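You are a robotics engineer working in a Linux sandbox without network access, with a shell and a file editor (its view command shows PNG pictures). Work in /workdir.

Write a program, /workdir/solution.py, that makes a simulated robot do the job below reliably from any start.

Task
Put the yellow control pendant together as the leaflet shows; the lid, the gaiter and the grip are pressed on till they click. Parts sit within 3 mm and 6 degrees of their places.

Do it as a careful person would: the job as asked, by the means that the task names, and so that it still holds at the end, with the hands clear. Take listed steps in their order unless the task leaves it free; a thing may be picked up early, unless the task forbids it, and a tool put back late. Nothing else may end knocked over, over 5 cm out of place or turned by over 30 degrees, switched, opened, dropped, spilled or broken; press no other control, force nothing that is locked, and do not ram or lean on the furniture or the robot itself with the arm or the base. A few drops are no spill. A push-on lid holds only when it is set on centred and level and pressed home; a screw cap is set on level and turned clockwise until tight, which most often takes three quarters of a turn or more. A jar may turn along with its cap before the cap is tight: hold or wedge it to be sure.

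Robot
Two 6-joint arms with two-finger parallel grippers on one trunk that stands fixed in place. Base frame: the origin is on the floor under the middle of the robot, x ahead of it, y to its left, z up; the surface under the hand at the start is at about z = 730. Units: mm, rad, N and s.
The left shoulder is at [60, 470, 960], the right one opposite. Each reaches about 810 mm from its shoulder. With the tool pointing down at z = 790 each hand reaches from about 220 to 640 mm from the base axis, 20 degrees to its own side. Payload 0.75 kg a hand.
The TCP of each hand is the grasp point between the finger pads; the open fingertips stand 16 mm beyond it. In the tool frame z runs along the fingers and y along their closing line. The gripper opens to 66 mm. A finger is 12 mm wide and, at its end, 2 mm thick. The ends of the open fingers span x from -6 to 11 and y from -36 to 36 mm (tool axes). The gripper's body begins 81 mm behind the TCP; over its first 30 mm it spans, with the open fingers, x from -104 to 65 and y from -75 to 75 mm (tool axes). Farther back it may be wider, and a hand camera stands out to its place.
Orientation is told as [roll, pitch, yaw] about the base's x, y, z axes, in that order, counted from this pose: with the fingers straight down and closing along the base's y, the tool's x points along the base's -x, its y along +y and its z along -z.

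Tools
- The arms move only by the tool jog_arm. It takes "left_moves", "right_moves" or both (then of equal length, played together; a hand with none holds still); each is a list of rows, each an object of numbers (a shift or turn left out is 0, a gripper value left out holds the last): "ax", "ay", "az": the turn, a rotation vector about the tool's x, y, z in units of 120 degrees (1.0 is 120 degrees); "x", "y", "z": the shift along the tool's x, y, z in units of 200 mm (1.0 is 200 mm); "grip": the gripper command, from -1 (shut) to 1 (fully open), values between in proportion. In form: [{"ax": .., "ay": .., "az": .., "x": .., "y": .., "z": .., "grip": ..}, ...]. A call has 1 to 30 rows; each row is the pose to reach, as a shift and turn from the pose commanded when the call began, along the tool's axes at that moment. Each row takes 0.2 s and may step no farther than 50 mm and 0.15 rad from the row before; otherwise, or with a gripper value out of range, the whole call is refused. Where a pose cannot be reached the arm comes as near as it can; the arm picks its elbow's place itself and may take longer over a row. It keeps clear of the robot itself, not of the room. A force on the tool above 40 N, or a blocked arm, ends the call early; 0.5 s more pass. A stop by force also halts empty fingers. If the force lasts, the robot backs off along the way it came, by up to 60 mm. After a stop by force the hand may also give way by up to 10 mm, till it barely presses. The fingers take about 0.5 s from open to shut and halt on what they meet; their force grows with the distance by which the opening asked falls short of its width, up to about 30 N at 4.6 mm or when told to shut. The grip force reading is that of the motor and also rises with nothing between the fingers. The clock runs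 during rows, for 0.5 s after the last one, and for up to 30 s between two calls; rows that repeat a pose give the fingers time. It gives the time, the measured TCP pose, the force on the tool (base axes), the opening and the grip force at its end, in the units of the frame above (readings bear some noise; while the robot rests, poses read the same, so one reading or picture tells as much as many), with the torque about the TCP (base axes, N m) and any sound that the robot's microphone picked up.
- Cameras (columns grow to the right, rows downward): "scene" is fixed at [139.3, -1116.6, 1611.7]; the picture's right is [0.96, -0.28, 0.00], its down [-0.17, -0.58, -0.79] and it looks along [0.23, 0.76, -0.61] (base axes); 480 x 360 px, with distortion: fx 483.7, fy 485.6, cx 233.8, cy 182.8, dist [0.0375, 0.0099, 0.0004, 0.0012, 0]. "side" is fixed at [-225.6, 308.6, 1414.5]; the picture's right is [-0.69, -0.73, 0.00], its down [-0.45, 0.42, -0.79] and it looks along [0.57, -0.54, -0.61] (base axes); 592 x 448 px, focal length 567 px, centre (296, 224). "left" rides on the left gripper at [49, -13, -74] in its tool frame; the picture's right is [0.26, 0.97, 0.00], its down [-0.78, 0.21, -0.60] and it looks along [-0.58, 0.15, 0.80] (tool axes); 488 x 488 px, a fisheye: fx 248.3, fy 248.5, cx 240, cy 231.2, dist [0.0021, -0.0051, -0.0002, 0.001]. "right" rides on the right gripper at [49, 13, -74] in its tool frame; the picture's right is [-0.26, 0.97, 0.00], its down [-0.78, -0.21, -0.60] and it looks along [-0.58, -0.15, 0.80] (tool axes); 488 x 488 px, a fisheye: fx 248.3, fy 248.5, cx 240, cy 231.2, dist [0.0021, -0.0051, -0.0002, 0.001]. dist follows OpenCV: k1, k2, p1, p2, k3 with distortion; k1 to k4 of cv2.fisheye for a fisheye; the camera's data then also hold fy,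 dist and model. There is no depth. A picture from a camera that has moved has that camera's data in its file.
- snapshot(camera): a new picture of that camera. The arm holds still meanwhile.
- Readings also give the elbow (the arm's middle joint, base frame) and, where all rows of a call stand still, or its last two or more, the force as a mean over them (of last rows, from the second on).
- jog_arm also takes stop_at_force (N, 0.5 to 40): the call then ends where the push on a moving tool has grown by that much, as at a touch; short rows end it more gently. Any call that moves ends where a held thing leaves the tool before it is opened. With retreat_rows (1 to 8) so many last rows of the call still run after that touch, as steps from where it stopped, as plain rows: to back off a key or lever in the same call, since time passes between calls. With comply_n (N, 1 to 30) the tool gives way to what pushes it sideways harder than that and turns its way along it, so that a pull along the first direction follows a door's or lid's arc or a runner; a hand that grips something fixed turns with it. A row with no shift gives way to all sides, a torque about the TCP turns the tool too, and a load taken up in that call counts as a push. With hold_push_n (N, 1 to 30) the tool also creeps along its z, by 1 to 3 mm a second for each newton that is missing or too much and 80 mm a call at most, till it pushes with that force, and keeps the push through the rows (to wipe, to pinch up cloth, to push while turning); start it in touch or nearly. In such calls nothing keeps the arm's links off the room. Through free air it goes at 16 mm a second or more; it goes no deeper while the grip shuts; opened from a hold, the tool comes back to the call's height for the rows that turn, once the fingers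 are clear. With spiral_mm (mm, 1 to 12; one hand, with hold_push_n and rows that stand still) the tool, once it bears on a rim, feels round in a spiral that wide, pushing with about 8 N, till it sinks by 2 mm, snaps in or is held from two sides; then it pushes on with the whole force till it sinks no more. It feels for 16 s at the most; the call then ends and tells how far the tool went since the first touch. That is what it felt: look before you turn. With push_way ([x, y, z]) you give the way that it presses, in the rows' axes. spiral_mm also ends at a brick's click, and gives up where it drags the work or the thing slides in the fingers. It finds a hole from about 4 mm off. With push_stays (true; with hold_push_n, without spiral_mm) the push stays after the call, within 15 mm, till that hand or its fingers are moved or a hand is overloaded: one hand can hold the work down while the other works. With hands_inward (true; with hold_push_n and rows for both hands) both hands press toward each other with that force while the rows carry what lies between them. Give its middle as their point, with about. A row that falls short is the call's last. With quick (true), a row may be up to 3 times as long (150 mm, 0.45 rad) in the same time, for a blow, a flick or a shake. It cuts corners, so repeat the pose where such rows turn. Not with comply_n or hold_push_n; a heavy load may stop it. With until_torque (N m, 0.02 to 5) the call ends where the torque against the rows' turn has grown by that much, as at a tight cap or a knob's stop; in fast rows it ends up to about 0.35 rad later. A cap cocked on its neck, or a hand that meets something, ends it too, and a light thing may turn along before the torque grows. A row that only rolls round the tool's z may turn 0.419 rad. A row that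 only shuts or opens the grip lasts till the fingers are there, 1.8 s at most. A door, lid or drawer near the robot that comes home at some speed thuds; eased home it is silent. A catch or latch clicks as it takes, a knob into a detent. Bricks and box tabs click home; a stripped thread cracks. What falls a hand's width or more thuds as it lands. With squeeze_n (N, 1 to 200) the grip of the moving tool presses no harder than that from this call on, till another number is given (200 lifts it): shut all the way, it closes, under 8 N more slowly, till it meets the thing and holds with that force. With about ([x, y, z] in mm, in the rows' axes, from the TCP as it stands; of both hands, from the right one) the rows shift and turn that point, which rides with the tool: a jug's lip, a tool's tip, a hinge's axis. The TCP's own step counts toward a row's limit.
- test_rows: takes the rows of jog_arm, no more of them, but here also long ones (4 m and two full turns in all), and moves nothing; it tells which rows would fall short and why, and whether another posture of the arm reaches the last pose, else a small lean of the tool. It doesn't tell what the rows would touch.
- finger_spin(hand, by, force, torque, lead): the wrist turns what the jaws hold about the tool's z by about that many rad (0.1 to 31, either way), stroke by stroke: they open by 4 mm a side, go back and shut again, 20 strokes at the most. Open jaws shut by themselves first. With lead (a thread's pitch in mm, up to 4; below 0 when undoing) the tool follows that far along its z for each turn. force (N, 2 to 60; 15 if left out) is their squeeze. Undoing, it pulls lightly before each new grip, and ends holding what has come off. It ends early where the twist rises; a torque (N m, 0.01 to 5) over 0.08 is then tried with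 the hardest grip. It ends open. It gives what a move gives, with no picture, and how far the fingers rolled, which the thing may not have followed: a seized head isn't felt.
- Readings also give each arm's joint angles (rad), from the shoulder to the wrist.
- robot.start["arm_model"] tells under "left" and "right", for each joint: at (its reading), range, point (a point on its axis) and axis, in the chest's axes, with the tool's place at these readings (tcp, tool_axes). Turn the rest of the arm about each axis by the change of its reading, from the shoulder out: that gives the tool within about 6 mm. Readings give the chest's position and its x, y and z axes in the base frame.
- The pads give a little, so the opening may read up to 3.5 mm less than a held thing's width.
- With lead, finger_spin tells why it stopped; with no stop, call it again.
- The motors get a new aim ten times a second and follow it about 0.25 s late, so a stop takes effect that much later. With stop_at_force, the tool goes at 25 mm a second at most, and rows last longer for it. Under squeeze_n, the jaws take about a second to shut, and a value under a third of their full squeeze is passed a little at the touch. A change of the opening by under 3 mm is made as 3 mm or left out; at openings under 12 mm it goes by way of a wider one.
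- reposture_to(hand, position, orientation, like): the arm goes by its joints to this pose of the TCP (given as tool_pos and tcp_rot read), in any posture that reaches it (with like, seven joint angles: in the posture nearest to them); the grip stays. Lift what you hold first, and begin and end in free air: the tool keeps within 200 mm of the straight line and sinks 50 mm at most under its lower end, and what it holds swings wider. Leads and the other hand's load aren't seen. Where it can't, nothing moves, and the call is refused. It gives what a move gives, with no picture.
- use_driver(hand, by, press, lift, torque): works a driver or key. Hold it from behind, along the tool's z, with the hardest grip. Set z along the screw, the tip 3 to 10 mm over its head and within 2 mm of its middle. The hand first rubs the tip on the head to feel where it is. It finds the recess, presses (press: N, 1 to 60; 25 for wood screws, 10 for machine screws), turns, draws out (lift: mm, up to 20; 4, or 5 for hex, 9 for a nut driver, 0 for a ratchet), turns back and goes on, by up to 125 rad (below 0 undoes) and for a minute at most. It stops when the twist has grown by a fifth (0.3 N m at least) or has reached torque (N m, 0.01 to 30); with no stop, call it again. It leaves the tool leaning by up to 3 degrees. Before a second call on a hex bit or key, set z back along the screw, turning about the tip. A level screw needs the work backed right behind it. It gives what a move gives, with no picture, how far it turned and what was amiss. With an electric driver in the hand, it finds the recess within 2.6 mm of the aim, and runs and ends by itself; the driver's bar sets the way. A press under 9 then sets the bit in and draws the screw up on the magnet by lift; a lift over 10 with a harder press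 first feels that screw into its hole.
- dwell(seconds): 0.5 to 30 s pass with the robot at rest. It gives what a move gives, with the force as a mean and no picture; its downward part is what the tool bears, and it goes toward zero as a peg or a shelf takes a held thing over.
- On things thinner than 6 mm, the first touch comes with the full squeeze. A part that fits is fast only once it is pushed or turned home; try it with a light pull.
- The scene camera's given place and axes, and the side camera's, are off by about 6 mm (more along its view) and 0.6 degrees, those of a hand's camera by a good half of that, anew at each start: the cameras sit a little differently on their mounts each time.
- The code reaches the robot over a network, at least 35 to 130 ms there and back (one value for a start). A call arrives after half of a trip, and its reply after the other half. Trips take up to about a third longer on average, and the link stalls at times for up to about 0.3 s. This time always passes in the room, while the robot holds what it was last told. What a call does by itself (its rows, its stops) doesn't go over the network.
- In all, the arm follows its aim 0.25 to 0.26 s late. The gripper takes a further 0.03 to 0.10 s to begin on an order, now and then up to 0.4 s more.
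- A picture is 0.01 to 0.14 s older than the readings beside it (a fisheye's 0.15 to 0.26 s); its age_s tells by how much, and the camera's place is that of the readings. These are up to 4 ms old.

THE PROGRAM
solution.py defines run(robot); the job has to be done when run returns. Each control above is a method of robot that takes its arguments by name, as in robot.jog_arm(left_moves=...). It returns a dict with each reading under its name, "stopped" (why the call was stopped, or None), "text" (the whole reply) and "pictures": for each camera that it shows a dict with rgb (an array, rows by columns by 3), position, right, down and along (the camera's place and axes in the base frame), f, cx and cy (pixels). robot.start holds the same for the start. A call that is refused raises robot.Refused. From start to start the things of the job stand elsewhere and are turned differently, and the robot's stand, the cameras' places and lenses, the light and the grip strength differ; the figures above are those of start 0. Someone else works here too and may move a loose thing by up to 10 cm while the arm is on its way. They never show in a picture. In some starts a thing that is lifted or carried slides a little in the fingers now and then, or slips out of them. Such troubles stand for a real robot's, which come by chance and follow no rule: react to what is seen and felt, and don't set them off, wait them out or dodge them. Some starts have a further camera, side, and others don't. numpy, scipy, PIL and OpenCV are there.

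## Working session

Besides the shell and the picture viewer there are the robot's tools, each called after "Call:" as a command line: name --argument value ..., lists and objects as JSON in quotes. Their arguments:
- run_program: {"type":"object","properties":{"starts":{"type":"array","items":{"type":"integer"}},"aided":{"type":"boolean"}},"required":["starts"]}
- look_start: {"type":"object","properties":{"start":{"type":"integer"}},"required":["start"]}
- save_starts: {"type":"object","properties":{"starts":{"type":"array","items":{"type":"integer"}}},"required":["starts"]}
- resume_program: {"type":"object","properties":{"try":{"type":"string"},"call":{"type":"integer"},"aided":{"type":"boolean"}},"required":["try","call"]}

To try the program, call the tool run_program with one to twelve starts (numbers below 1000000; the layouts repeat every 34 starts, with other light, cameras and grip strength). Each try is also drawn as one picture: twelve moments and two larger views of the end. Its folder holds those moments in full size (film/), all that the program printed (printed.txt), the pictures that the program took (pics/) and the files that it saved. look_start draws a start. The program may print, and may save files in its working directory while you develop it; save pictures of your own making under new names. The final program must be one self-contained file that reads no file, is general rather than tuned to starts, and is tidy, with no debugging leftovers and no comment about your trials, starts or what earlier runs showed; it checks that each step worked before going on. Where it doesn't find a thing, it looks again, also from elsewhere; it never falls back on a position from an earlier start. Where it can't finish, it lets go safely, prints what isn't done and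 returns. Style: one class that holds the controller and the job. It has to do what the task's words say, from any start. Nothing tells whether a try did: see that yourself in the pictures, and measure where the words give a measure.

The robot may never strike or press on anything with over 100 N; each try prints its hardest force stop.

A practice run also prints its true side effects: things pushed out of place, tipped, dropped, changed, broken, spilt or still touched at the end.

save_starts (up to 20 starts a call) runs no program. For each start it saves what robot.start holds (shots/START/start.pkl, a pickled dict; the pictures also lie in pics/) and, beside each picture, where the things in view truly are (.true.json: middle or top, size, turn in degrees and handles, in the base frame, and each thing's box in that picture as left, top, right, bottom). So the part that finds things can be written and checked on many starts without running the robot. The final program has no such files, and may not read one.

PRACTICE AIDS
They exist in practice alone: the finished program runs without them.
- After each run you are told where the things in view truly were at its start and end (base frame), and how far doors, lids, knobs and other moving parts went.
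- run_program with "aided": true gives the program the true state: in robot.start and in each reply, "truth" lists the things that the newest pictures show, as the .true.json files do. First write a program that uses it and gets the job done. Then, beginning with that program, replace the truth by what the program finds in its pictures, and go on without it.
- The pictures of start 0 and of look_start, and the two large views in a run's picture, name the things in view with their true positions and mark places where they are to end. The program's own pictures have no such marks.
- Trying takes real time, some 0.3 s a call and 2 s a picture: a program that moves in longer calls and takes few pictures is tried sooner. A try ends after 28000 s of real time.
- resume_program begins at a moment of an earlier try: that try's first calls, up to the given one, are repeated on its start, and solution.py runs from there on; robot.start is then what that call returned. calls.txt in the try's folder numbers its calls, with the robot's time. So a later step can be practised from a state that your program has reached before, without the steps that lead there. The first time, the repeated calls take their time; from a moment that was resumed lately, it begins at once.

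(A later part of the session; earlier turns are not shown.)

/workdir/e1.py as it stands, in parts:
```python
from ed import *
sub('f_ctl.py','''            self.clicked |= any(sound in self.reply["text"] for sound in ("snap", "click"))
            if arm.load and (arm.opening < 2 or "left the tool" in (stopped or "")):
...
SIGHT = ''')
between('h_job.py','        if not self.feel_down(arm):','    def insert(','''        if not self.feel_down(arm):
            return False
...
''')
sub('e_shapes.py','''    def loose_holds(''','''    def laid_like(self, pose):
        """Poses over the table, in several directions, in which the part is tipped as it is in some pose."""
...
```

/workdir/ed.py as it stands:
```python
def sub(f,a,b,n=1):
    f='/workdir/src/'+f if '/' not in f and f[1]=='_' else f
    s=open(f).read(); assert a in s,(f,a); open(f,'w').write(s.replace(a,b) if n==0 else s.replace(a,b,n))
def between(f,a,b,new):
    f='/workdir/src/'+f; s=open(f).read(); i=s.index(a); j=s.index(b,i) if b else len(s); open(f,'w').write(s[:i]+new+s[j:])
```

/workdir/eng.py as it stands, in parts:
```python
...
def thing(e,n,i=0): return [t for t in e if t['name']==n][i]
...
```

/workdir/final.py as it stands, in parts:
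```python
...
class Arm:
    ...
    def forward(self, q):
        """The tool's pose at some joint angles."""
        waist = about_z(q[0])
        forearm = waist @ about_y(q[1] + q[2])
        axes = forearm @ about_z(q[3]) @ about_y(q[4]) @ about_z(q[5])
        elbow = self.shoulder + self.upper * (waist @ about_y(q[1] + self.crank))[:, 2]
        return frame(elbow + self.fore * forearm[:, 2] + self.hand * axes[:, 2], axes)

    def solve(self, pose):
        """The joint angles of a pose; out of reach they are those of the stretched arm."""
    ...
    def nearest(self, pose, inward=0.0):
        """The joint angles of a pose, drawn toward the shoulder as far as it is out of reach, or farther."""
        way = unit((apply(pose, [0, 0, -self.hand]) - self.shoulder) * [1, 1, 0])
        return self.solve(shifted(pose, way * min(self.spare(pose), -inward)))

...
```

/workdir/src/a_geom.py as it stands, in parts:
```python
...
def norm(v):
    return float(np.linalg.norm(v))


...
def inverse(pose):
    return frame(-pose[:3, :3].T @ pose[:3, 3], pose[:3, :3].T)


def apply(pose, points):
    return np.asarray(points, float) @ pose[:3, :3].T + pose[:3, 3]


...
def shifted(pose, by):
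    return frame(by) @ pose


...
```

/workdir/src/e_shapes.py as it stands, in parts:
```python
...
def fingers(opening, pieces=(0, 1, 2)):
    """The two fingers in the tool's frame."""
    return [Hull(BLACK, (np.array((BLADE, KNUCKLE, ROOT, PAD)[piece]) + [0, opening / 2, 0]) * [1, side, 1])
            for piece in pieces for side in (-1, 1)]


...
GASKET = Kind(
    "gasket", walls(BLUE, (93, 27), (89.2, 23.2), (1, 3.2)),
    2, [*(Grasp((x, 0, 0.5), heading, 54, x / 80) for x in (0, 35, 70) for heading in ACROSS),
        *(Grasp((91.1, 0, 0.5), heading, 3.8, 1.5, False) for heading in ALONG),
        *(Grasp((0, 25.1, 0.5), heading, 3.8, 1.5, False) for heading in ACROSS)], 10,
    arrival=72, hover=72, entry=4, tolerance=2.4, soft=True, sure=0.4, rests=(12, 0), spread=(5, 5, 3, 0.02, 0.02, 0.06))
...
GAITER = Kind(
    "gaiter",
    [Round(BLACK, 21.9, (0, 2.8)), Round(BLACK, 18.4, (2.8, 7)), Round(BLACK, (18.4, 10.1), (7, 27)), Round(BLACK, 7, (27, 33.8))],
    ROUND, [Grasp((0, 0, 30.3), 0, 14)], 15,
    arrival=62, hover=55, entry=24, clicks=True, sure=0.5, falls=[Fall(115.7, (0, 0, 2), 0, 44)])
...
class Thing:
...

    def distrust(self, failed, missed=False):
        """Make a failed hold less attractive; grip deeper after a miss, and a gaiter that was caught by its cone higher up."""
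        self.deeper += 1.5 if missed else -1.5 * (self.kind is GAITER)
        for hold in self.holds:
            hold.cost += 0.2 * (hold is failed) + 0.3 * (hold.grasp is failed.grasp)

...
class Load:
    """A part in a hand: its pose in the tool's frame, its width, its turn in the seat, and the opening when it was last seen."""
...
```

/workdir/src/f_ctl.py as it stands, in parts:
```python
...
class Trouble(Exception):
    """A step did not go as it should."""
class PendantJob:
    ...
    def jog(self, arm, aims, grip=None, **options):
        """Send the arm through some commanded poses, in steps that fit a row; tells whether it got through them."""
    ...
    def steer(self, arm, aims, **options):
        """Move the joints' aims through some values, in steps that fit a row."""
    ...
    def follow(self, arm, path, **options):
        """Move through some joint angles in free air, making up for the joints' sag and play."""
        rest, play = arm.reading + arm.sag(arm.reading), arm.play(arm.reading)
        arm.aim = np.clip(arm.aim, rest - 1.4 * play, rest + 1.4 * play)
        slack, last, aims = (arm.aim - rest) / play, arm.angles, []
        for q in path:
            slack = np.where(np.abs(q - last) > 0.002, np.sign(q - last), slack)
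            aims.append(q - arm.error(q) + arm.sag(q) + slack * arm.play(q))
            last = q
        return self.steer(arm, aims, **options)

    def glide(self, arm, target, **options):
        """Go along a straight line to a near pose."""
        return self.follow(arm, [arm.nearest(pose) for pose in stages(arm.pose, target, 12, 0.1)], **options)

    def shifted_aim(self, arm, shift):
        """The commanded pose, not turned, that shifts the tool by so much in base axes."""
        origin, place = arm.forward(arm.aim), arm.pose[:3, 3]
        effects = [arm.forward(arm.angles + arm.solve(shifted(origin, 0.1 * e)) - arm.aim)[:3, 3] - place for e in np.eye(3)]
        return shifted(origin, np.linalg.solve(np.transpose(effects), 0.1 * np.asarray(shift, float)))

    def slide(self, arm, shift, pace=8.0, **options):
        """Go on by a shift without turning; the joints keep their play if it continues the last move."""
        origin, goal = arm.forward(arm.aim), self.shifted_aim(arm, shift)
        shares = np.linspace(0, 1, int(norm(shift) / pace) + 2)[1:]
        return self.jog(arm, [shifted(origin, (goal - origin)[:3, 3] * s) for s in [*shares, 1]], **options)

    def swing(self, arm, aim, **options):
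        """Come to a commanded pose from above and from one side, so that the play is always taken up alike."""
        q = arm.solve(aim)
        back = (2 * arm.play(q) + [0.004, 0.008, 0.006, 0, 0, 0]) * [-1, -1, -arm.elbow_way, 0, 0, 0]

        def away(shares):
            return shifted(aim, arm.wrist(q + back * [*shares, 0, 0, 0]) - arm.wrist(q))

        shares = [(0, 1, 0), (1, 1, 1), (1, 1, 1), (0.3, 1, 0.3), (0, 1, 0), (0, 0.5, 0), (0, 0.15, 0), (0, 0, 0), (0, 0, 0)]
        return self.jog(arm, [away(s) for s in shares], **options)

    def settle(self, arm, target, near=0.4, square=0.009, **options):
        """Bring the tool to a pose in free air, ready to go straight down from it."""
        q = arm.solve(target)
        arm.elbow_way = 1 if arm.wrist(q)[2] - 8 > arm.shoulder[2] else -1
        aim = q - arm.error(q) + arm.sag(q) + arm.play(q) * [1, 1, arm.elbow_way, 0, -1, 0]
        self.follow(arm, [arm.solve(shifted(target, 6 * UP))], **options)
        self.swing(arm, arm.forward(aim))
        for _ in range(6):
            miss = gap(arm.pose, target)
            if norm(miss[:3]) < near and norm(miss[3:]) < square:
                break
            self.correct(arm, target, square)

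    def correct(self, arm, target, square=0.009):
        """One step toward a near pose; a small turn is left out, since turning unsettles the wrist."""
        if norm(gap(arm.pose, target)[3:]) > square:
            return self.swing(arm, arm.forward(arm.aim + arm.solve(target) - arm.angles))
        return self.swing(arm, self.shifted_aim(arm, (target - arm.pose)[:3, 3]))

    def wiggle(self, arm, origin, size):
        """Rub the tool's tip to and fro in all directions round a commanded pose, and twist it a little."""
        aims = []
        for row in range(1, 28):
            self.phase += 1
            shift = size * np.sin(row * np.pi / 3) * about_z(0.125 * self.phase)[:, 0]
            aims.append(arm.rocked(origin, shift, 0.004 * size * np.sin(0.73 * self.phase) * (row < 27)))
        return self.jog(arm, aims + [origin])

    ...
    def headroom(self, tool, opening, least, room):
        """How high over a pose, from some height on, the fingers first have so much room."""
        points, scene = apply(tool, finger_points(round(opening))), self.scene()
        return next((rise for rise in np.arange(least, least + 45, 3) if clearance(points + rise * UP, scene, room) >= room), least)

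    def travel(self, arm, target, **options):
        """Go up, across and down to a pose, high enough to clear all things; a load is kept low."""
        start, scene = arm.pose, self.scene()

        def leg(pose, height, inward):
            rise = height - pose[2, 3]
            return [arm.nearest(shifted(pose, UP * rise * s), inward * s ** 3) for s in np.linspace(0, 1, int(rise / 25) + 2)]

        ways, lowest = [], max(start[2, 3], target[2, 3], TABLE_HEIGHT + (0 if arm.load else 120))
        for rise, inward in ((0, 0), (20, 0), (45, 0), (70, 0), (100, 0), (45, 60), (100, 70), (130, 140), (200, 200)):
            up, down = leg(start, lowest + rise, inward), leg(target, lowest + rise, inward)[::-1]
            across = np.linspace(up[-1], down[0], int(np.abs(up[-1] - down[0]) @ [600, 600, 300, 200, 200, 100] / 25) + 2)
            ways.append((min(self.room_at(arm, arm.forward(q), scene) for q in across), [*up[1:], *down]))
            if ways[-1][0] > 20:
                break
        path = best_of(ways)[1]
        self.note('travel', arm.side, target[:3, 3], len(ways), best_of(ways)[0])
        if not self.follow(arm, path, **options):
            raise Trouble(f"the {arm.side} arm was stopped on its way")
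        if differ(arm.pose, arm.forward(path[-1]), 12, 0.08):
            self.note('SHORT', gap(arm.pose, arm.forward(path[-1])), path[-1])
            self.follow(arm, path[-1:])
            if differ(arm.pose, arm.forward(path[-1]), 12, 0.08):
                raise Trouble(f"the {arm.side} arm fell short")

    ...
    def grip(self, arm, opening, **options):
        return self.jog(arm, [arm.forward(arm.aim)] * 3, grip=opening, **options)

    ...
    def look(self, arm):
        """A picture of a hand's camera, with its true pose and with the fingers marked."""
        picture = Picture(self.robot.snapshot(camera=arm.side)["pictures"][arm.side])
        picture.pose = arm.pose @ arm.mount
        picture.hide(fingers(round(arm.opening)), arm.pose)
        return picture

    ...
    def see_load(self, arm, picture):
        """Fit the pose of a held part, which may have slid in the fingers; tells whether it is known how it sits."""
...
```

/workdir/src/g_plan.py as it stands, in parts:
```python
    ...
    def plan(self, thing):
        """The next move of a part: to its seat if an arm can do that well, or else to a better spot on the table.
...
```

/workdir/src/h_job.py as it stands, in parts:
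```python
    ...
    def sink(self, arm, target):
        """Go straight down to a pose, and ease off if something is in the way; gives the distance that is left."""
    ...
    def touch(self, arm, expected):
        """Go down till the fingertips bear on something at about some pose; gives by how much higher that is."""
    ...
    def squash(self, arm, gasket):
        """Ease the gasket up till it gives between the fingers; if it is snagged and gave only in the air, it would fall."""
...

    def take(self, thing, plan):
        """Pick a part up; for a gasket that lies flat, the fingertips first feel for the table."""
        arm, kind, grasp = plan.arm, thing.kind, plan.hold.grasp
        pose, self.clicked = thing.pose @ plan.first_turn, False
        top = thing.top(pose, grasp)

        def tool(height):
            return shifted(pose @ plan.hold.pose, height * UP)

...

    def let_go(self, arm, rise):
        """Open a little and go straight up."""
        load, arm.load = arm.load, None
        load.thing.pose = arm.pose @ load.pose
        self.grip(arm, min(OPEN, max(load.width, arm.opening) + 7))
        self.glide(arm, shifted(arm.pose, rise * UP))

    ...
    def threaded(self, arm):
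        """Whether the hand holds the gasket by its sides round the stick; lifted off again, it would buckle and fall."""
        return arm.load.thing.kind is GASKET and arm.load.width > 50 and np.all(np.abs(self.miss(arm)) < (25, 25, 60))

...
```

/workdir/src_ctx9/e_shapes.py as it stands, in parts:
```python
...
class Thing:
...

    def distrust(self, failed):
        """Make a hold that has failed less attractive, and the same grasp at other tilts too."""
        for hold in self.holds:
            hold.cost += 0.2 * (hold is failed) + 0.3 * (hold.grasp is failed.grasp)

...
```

```bash
cd /workdir && python - <<'E'
from ed import *
between('h_job.py','    def take(self, thing, plan):','    def let_go(','''    def close_on(self, thing, plan, pose):
        """Shut the fingers on a part and give the pose that it has; for a gasket that lies flat, they first feel for the table."""
        arm, kind, grasp = plan.arm, thing.kind, plan.hold.grasp
        tool, top, opening = pose @ plan.hold.pose, thing.top(pose, grasp), grasp.width + 2 * plan.margin
        ready = self.headroom(tool, opening, min(top, 14) + 3, 2.5)
        self.grip(arm, opening, squeeze_n=200)
        self.glide(arm, shifted(tool, (ready + 6) * UP))
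        self.settle(arm, shifted(tool, ready * UP), near=min(1.2, plan.margin / 2), square=0.02)
        if kind is GASKET and apply(pose, grasp.point)[2] < TABLE_HEIGHT + 6:
            short = self.touch(arm, shifted(tool, -0.5 * UP))
            pose = shifted(pose, short * UP)
            self.slide(arm, 1.5 * UP)
        else:
            short = self.sink(arm, shifted(tool, -(3 if kind is GASKET and plan.spot is not None else 0.4 + thing.deeper) * UP))
        held = short < 4.5 and self.grip(arm, 0, squeeze_n=kind.squeeze) and 0.35 * grasp.width < arm.opening < grasp.width + 2
        if held and kind is GASKET and grasp.seats and norm((pose - thing.goal)[:2, 3]) > 25:
            held = self.squash(arm, thing)
        if not held:
            self.note('BAD GRASP', arm.opening)
            thing.deeper += 1.5 if arm.opening < 0.35 * grasp.width else -1.5 * (kind is GAITER)
            self.grip(arm, opening + 3)
            self.glide(arm, shifted(tool, (max(top, ready) + 15) * UP))
            raise Trouble(f"the fingers got no good hold of the {kind.name}")
        self.note('closed', arm.opening, self.reply[arm.side + '_grasp_force'], (arm.pose - tool)[:3, 3], arm.force)
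        return pose

    def take(self, thing, plan):
        """Pick a part up and see how it sits in the fingers."""
        arm, grasp, nominal, self.clicked = plan.arm, plan.hold.grasp, inverse(plan.hold.pose), False
        try:
            pose = self.close_on(thing, plan, thing.pose @ plan.first_turn)
            off = apply(inverse(arm.pose) @ pose, grasp.point) - apply(nominal, grasp.point)
            arm.load, thing.pose = Load(thing, shifted(nominal, off * [1, 0, 1]), grasp.width, plan.last_turn), None
            heights = (2, 4) if self.threaded(arm) else (3, 12, 30)
            self.follow(arm, [arm.nearest(shifted(pose @ plan.hold.pose, height * UP)) for height in heights])
            if not self.see_load(arm, self.look(arm)):
                raise Trouble(f"the {thing.kind.name} does not sit well in the fingers")
        except Trouble:
            thing.distrust(plan.hold)
            raise
        thing.snagged = False

''')
between('e_shapes.py','    def distrust(','        for hold in self.holds:','''    def distrust(self, failed):
        """Make a failed hold less attractive."""
''')
sub('f_ctl.py','''        return self.steer(arm, aims, **options)

    def glide(self, arm, target, **options):
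        """Go along a straight line to a near pose."""
        return self.follow(''','''        if not self.steer(arm, aims, **options):
            raise Trouble(f"the {arm.side} arm was stopped on its way")

    def glide(self, arm, target, **options):
        """Go along a straight line to a near pose."""
        self.follow(''')
sub('f_ctl.py','''        if not self.follow(arm, path, **options):
            raise Trouble(f"the {arm.side} arm was stopped on its way")
''','''        self.follow(arm, path, **options)
''')
sub('f_ctl.py','''        return self.jog(arm, [away(s) for s in shares], **options)
''','''        if not self.jog(arm, [away(s) for s in shares]):
            raise Trouble(f"the {arm.side} arm was stopped on its way")
''')
sub('f_ctl.py','def swing(self, arm, aim, **options):','def swing(self, arm, aim):')
sub('f_ctl.py','square=0.009, **options):','square=0.009):')
sub('f_ctl.py','self.follow(arm, [arm.solve(shifted(target, 6 * UP))], **options)','self.follow(arm, [arm.solve(shifted(target, 6 * UP))])')
between('f_ctl.py','        if norm(gap(arm.pose, target)[3:]) > square:','    def wiggle','''        if norm(gap(arm.pose, target)[3:]) > square:
            self.swing(arm, arm.forward(arm.aim + arm.solve(target) - arm.angles))
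        else:
            self.swing(arm, self.shifted_aim(arm, (target - arm.pose)[:3, 3]))

''')
E
grep -n "distrust\|deeper" src/*.py; grep -n "grip=" src/*.py | cut -c1-140
```

```text
src/e_shapes.py:235:        self.lost_at, self.deeper, self.snagged = np.array([*RELAY, TABLE_HEIGHT]), 0.0, False
src/e_shapes.py:238:    def distrust(self, failed):
src/h_job.py:84:            short = self.sink(arm, shifted(tool, -(3 if kind is GASKET and plan.spot is not None else 0.4 + thing.deeper) * UP))
src/h_job.py:90:            thing.deeper += 1.5 if arm.opening < 0.35 * grasp.width else -1.5 * (kind is GAITER)
src/h_job.py:109:            thing.distrust(plan.hold)
src/h_job.py:287:        thing.distrust(plan.hold)
src/f_ctl.py:67:    def jog(self, arm, aims, grip=None, **options):
src/f_ctl.py:220:            self.travel(arm, frame(PARKS[arm.side], TOOL_DOWN), grip=OPEN)
src/f_ctl.py:241:        return self.jog(arm, [arm.forward(arm.aim)] * 3, grip=opening, **options)
src/h_job.py:26:            self.travel(arm, shifted(tool, self.headroom(tool, OPEN, thing.top(pose, plan.hold.grasp) + 25, 9) * UP), grip=O
```

```bash
cd /workdir && ls && wc -l src/*.py && cat dev_solution.py
```

```text
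__pycache__
base.py
big.py
build.py
cal_006_start9.pkl
case_fit.pkl
cmpload.py
det0.pkl
det1.pkl
dev_solution.py
droptest.py
droptest2.py
dv.py
e1.py
ed.py
eng.py
final.py
fit_case.py
fit_finger.py
fitparts.py
fv.py
hv.py
kp_views.pkl
kv.py
lg.sh
loadstat.py
mos.py
mount9.pkl
o0.txt
o1.txt
old_linkage.py
pics
pv.py
rs.sh
runs
shots
slides.py
slips.py
solution.py
src
src_b038
src_b039
src_b042
src_b047
src_ctx3
src_ctx4
src_ctx5
src_ctx6
src_ctx8
src_ctx9
start0
survey_poses.pkl
sv.py
sv2.py
t1.py
t10.py
t11.py
t12.py
t13.py
t14.py
t15.py
t16.py
t17.py
t18.py
t19.py
t2.py
t20.py
t21.py
t22.py
t23.py
t24.py
t25.py
t26.py
t27.py
t28.py
t29.py
t3.py
t30.py
t31.py
t32.py
t33.py
t34.py
t35.py
t36.py
t37.py
t38.py
t39.py
t4.py
t40.py
t41.py
t42.py
t43.py
t44.py
t45.py
t46.py
t47.py
t5.py
t5b.py
t6.py
t7.py
t8.py
t9.py
tab.py
tab.txt
truth_all.pkl
v
zoff.pkl
   312 src/a_geom.py
    31 src/b_pal.py
   263 src/c_vision.py
   111 src/d_arm.py
   296 src/e_shapes.py
   502 src/f_ctl.py
   145 src/g_plan.py
   363 src/h_job.py
  2023 total
import sys; sys.path.insert(0,'/workdir')
from eng import *
def run(robot): dev_run(robot)
```

```bash
cd /workdir && cat src/h_job.py
```

```text
    # ------------------------------------------------------------ handling parts

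    def reach_for(self, thing):
        """Bring a hand over a part and see it from close by; gives the plan that holds good then.

        A part that seems out of reach is looked for anew, since a far view may have misplaced it.
        """
        surveyed = False
        for _ in range(6):
            if thing.pose is None:
                self.recover(thing)
            try:
                plan, planned = self.plan(thing), thing.pose
            except Trouble:
                thing.lose(thing.pose)
                raise
            if plan.spot is not None and not surveyed:
                surveyed = True
                if any(self.review(picture, thing, within=420) for picture in self.sweep([plan.spot[:2, 3]], 0)):
                    continue
            arm, pose = plan.arm, planned @ plan.first_turn
            self.note('PLAN', thing.kind.name, arm.side, plan.cost, plan.hold.grasp.point, plan.hold.grasp.width, np.degrees(lean(pose @ plan.hold.pose @ frame(axes=TOOL_DOWN))), None if plan.spot is None else (plan.spot[:2, 3], round(np.degrees(lean(plan.last_turn)))))
            self.make_way(arm)
            tool = pose @ plan.hold.pose
            self.travel(arm, shifted(tool, self.headroom(tool, OPEN, thing.top(pose, plan.hold.grasp) + 25, 9) * UP), grip=OPEN)
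            picture = self.look(arm)
            if not self.locate(thing, picture, spread=tuple(np.maximum(thing.kind.spread, CLOSE_UP))):
                thing.lose(planned)
            elif not self.review(picture, thing) and not differ(planned, thing.pose, 12, 0.25):
                return plan
        raise Trouble(f"the {thing.kind.name} was not found")

    def sink(self, arm, target):
        """Go straight down to a pose, and ease off if something is in the way; gives the distance that is left."""
        free = arm.force[2]
        for _ in range(2):
            self.slide(arm, (target - arm.pose)[:3, 3] * UP)
            short = (arm.pose - target)[2, 3]
            self.note('at grasp', (arm.pose - target)[:3, 3], arm.force)
            if arm.force[2] > free + 2.2:
                self.slide(arm, max(short, 0.5) * UP)
                break
            if short < 0.9:
                break
        return short

    def touch(self, arm, expected):
        """Go down till the fingertips bear on something at about some pose; gives by how much higher that is."""
        free = max(arm.force[2], 0)
        for stride in ((arm.pose - expected)[2, 3], 1.5, 1.5, 1.5, 1.5, 1.5):
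            self.slide(arm, -stride * UP)
            self.note('touch', (arm.pose - expected)[:3, 3], arm.force)
            if arm.force[2] > free + BEARING:
                break
        return (arm.pose - expected)[2, 3]

    def squash(self, arm, gasket):
        """Ease the gasket up till it gives between the fingers; if it is snagged and gave only in the air, it would fall."""
        start = arm.pose
        for _ in range(14):
            if arm.opening < 32 or (arm.pose - start)[2, 3] > 4:
                break
            self.slide(arm, 1.5 * UP)
            self.note('squash', (arm.pose - start)[:3, 3], arm.opening)
        if arm.opening >= 32:
            gasket.snagged = True
            self.glide(arm, start)
        return 15 < arm.opening and not gasket.snagged

    def close_on(self, thing, plan, pose):
        """Shut the fingers on a part and give the pose that it has; for a gasket that lies flat, they first feel for the table."""
        arm, kind, grasp = plan.arm, thing.kind, plan.hold.grasp
        tool, top, opening = pose @ plan.hold.pose, thing.top(pose, grasp), grasp.width + 2 * plan.margin
        ready = self.headroom(tool, opening, min(top, 14) + 3, 2.5)
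        self.grip(arm, opening, squeeze_n=200)
        self.glide(arm, shifted(tool, (ready + 6) * UP))
        self.settle(arm, shifted(tool, ready * UP), near=min(1.2, plan.margin / 2), square=0.02)
        if kind is GASKET and apply(pose, grasp.point)[2] < TABLE_HEIGHT + 6:
            short = self.touch(arm, shifted(tool, -0.5 * UP))
            pose = shifted(pose, short * UP)
            self.slide(arm, 1.5 * UP)
        else:
            short = self.sink(arm, shifted(tool, -(3 if kind is GASKET and plan.spot is not None else 0.4 + thing.deeper) * UP))
        held = short < 4.5 and self.grip(arm, 0, squeeze_n=kind.squeeze) and 0.35 * grasp.width < arm.opening < grasp.width + 2
        if held and kind is GASKET and grasp.seats and norm((pose - thing.goal)[:2, 3]) > 25:
            held = self.squash(arm, thing)
        if not held:
            self.note('BAD GRASP', arm.opening)
            thing.deeper += 1.5 if arm.opening < 0.35 * grasp.width else -1.5 * (kind is GAITER)
            self.grip(arm, opening + 3)
            self.glide(arm, shifted(tool, (max(top, ready) + 15) * UP))
            raise Trouble(f"the fingers got no good hold of the {kind.name}")
        self.note('closed', arm.opening, self.reply[arm.side + '_grasp_force'], (arm.pose - tool)[:3, 3], arm.force)
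        return pose

    def take(self, thing, plan):
        """Pick a part up and see how it sits in the fingers."""
        arm, grasp, nominal, self.clicked = plan.arm, plan.hold.grasp, inverse(plan.hold.pose), False
        try:
            pose = self.close_on(thing, plan, thing.pose @ plan.first_turn)
            off = apply(inverse(arm.pose) @ pose, grasp.point) - apply(nominal, grasp.point)
            arm.load, thing.pose = Load(thing, shifted(nominal, off * [1, 0, 1]), grasp.width, plan.last_turn), None
            heights = (2, 4) if self.threaded(arm) else (3, 12, 30)
            self.follow(arm, [arm.nearest(shifted(pose @ plan.hold.pose, height * UP)) for height in heights])
            if not self.see_load(arm, self.look(arm)):
                raise Trouble(f"the {thing.kind.name} does not sit well in the fingers")
        except Trouble:
            thing.distrust(plan.hold)
            raise
        thing.snagged = False

    def let_go(self, arm, rise):
        """Open a little and go straight up."""
        load, arm.load = arm.load, None
        load.thing.pose = arm.pose @ load.pose
        self.grip(arm, min(OPEN, max(load.width, arm.opening) + 7))
        self.glide(arm, shifted(arm.pose, rise * UP))

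    def set_aside(self, arm, spot):
        """Stand the held part on the table."""
        thing = arm.load.thing

        def tool(height):
            return shifted(spot, height * UP) @ inverse(arm.load.pose)

        self.travel(arm, tool(25))
        picture = self.look(arm)
        self.see_load(arm, picture)
        if self.review(picture) and clearance(apply(spot, thing.kind.bulk), self.scene()) < 8:
            raise Trouble(f"the place for the {thing.kind.name} is taken")
        self.settle(arm, tool(8), near=2, square=0.02)
        lowest = min(TABLE_HEIGHT, apply(tool(0), finger_points(round(arm.opening)))[:, 2].min() + 1)
        self.slide(arm, (tool(TABLE_HEIGHT - lowest - 1.5) - arm.pose)[:3, 3] * UP)
        self.note('aside', (arm.pose - tool(0))[:3, 3], arm.force)
        self.let_go(arm, thing.kind.height + 15)
        thing.pose = frame([*thing.pose[:2, 3], TABLE_HEIGHT], yaw=heading(thing.pose))
        if lean(spot) > 0.1:
            thing.lose(spot)

    def put_down(self, arm):
        """Get rid of a held part safely, at the best free spot."""
        load, scene = arm.load, self.scene()
        if self.threaded(arm):
            return self.let_go(arm, load.thing.kind.arrival)
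        thing, held = load.thing, arm.pose @ load.pose
        rests = thing.kind.turns if lean(held) < 0.9 else thing.kind.laid_like(held)
        poses = [spot @ rest for spot in islice(self.free_spots(thing, scene), 80) for rest in rests]
        ease, pose = best_of((-self.pose_cost(arm, pose @ inverse(load.pose), load.width + 6, 25, scene), pose) for pose in poses)
        if pose is not None and ease > -np.inf:
            self.set_aside(arm, pose)
        else:
            self.slide(arm, (TABLE_HEIGHT - apply(held, thing.kind.points)[:, 2].min()) * UP, stop_at_force=15)
            self.let_go(arm, thing.kind.height + 15)
        return thing.lose(arm.pose)

    @staticmethod
    def over_seat(arm, height):
        """The tool's pose that holds its part at some height above the seat."""
        return shifted(arm.load.thing.goal @ arm.load.turn, height * UP) @ inverse(arm.load.pose)

    @staticmethod
    def miss(arm):
        """How far the held part is from its seat."""
        return (arm.pose @ arm.load.pose - arm.load.thing.goal)[:3, 3]

    def threaded(self, arm):
        """Whether the hand holds the gasket by its sides round the stick; lifted off again, it would buckle and fall."""
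        return arm.load.thing.kind is GASKET and arm.load.width > 50 and np.all(np.abs(self.miss(arm)) < (25, 25, 60))

    def see_work(self, arm):
        """See how the held part and the case stand to each other now."""
        picture, before, load = self.look(arm), self.case.pose, arm.load
        seen = self.see_load(arm, picture)
        if not self.locate(self.case, picture) or differ(before, self.case.pose, 8, 0.08):
            self.case_doubted = True
            raise Trouble("the case is not where it was")
        if not seen or arm.opening < 0.6 * load.width and load.thing.kind is not GASKET:
            raise Trouble(f"the {load.thing.kind.name} has slid too far in the fingers")

    def glance(self, arm):
        """Update the held part and the case from a picture, where it shows them well."""
        picture = self.look(arm)
        self.see_load(arm, picture)
        agreement, pose = self.refit(self.case, picture, self.case.pose)
        self.note('glance', agreement, gap(self.case.pose, pose) * [1, 1, 1, 1e3, 1e3, 1e3])
        if agreement > 0.45 and not differ(pose, self.case.pose, 4, 0.03):
            self.case.pose = pose

    def line_up(self, arm):
        """Bring the held part exactly over its seat."""
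        hover = arm.load.thing.kind.hover
        self.glide(arm, self.over_seat(arm, hover + 6))
        self.settle(arm, self.over_seat(arm, hover), near=1.5)
        self.see_work(arm)
        for _ in range(6):
            error = gap(arm.pose, self.over_seat(arm, hover))
            if norm(self.miss(arm)[:2]) < 0.5 and norm(error[3:]) < 0.012:
                break
            self.correct(arm, arm.pose @ step(0.8 * error))
        self.note('lined up', self.miss(arm), gap(arm.pose, self.over_seat(arm, 0))[3:] * 1e3)

    def trimmed(self, arm, aim, slack=0.9):
        """A commanded pose in which the wrist makes up for what the held part is off its seat sideways, unless that is resisted."""
        off, kind = self.miss(arm) * [1, 1, 0], arm.load.thing.kind
        twist = turn_vector(self.over_seat(arm, 0) @ inverse(arm.pose))[2] * (kind.symmetry != ROUND)
        guided = self.miss(arm)[2] < (3 if kind is GAITER else min(kind.entry - 3, 20))
        if guided or arm.force @ unit(off) > min(4, kind.squeeze / 2):
            return aim
        return arm.rocked(aim, -unit(off) * min(0.7 * norm(off), 2) * (norm(off) > slack), twist * (abs(twist) > 0.004))

    def feel_down(self, arm):
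        """Go down in small steps, and rub the part to and fro where it catches; tells whether it got to its seat."""
        kind, held, rubs, waits = arm.load.thing.kind, arm.load.pose, 0, 0
        for _ in range(90):
            height = self.miss(arm)[2]
            if height < kind.drop - 0.5:
                return True
            if arm.force[2] < BEARING + 0.7 + 0.2 * rubs:
                stride = 0.7 if arm.force[2] > BEARING else 3.0 if 7 < height < kind.entry - 6 else 1.1
                if height > kind.entry - 0.5 and norm(self.miss(arm)[:2]) > 0.6 and waits < 8:
                    stride, waits = 0, waits + 1
                if not self.jog(arm, [self.trimmed(arm, self.shifted_aim(arm, -stride * UP), 0.9 if stride else 0)] * 2):
                    break
                self.note('step', stride, self.miss(arm), arm.force, arm.opening, turn_vector(self.over_seat(arm, 0) @ inverse(arm.pose)) * 1e3)
                if height - self.miss(arm)[2] > 0.5 * stride or arm.force[2] < BEARING:
                    continue
            if self.miss(arm)[2] < kind.drop + ((3.2 if kind is GAITER else 4) if kind.clicks else 1.0) + 0.12 * rubs:
                return True
            self.glance(arm)
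            if rubs == len(RUBS) or arm.force[2] > 20 or differ(held, arm.load.pose, 4, 0.12):
                break
            if not self.wiggle(arm, self.trimmed(arm, arm.forward(arm.aim)), min(RUBS[rubs], kind.squeeze * 0.6)):
                break
            rubs += 1
            self.note('wiggle', rubs, self.miss(arm), arm.force, arm.opening)
        return False

    def press_home(self, arm):
        """Press the held part on till it clicks; while it won't, rub it about, and at last press harder."""
        self.grip(arm, 0, squeeze_n=200)
        for rub, forces in ((0, PRESSES[:-1]), (RUBS[0], PRESSES[:-1]), (RUBS[1], PRESSES)):
            if rub:
                self.wiggle(arm, self.trimmed(arm, arm.forward(arm.aim)), rub)
                self.note('rubbed', self.miss(arm), arm.force)
            if self.clicked or self.press(arm, forces):
                return True
        return False

    def lower(self, arm):
        """Ease the held part into its seat and, if it is one that clicks, press it home; tells whether that worked."""
        kind, self.clicked = arm.load.thing.kind, False
        for height in (40, kind.entry + 8, kind.entry + 2):
            if self.miss(arm)[2] > height + 1.5:
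                self.slide(arm, height * UP - self.miss(arm) * [0.6, 0.6, 1])
                self.note('down', height, self.miss(arm), arm.force, arm.opening)
            if kind in (GASKET, GAITER) and height == kind.entry + 8 or abs(arm.opening - arm.load.seen_at) > 0.4 * arm.load.width:
                self.see_work(arm)
        if not self.feel_down(arm):
            return False
        if kind.clicks:
            return self.clicked or self.press_home(arm)
        self.see_load(arm, self.look(arm))
        self.note('end', self.miss(arm))
        return self.miss(arm)[2] < kind.drop + 4

    def insert(self, thing, plan):
        """Bring the held part to its seat and let go of it there."""
        arm, kind = plan.arm, thing.kind
        if self.threaded(arm):
            arm.load.turn = inverse(thing.goal) @ kind.turned_like(thing.goal, arm.pose @ arm.load.pose)
            self.glide(arm, self.over_seat(arm, kind.entry + 3))
        else:
            across = self.case.pose[:3, 1] * np.sign(self.case.pose[:3, 1] @ (arm.shoulder - self.case.pose[:3, 3]))
            self.travel(arm, shifted(self.over_seat(arm, kind.arrival), across * (70 if kind is LID else 0)))
            self.see_work(arm)
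            if kind is LID:
                self.glide(arm, self.over_seat(arm, kind.arrival))
        for _ in range(3):
            if differ(arm.load.pose, inverse(plan.hold.pose), 4, 0.1):
                if self.pose_cost(arm, self.over_seat(arm, kind.drop + 1), arm.load.width + 1, 15, self.scene()) == np.inf:
                    raise Trouble(f"the {kind.name} has slid too far in the fingers")
            if not self.threaded(arm):
                self.line_up(arm)
            if self.lower(arm) or self.threaded(arm):
                return self.let_go(arm, kind.arrival + 10)
        thing.distrust(plan.hold)
        raise Trouble(f"the {kind.name} does not go into its seat")

    def seated(self, thing):
        near = thing.kind.apart(thing.pose, thing.goal) < (10 if thing.kind.clicks else thing.kind.tolerance)
        return near and (self.clicked or not thing.kind.clicks)

    def check_seat(self, arm, thing):
        """See that a part has stayed in its seat, from more sides if in doubt, and from then on count it as a piece of the case."""
        kind, pictures, agreement = thing.kind, [], 0.0
        self.grip(arm, OPEN)
        for view in (None, *SEAT_VIEWS):
            picture, before = self.view(arm, thing.goal[:3, 3], *view) if view else self.look(arm), self.case.pose
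            if picture and self.locate(self.case, picture):
                for earlier in pictures:
                    earlier.pose = self.case.pose @ inverse(before) @ earlier.pose
                pictures.append(picture)
                agreement = self.see_on_work(thing, pictures)
                if len(pictures) == 3 or agreement > 0.7 and kind not in (KEYPAD, GASKET) and kind.apart(thing.pose, thing.goal) < 2:
                    break
        if agreement < 0.25:
            thing.lose(thing.goal)
            raise Trouble(f"the {kind.name} is not seen in its seat")
        if not self.seated(thing):
            raise Trouble(f"the {kind.name} lies askew")
        if kind is BOARD:
            thing.seat = thing.seat @ step(gap(thing.goal, thing.pose).clip(-0.9, 0.9) * [1, 1, 0, 0, 0, 1])
        self.case.solids += [Moved(solid, inverse(self.case.pose) @ thing.goal) for solid in thing.solids]
        self.things.remove(thing)

    def fit(self, thing):
        """Take a part to its seat, by way of a better spot on the table if need be."""
        troubles = []
        for _ in range(14):
            try:
                for arm in self.arms:
                    if arm.load:
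                        self.put_down(arm)
                if self.case_doubted and self.search([self.case], self.case.pose[:3, 3]):
                    raise Trouble("the case was not found")
                self.case_doubted = False
                if thing.pose is None:
                    self.recover(thing)
                    if self.seated(thing):
                        return self.check_seat(self.right, thing)
                plan = self.reach_for(thing)
                self.take(thing, plan)
                if plan.spot is None:
                    self.insert(thing, plan)
                    return self.check_seat(plan.arm, thing)
                self.set_aside(plan.arm, plan.spot @ plan.last_turn)
            except Trouble as trouble:
                self.note('TROUBLE', trouble, self.versus(thing))
                troubles.append(str(trouble))
                if troubles.count(str(trouble)) > (1 if "found" in str(trouble) else 3):
                    break
        raise Trouble(", ".join(dict.fromkeys(troubles)) or f"the {thing.kind.name} could not be brought to its seat")

    def withdraw(self):
        """Leave the hands empty and clear of the work."""
        for arm in self.arms:
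            for action in (self.put_down, self.park):
                try:
                    if arm.load or action == self.park:
                        action(arm)
                except Trouble as trouble:
                    print(f"While withdrawing: {trouble}.")

    def run(self):
        try:
            self.get_ready()
            for part in self.parts:
                self.fit(part)
            print("The pendant is put together.")
        except Trouble as trouble:
            print(f"Stopped: {trouble}. Not fitted:", ", ".join(part.kind.name for part in self.parts if part in self.things))
        self.withdraw()
```

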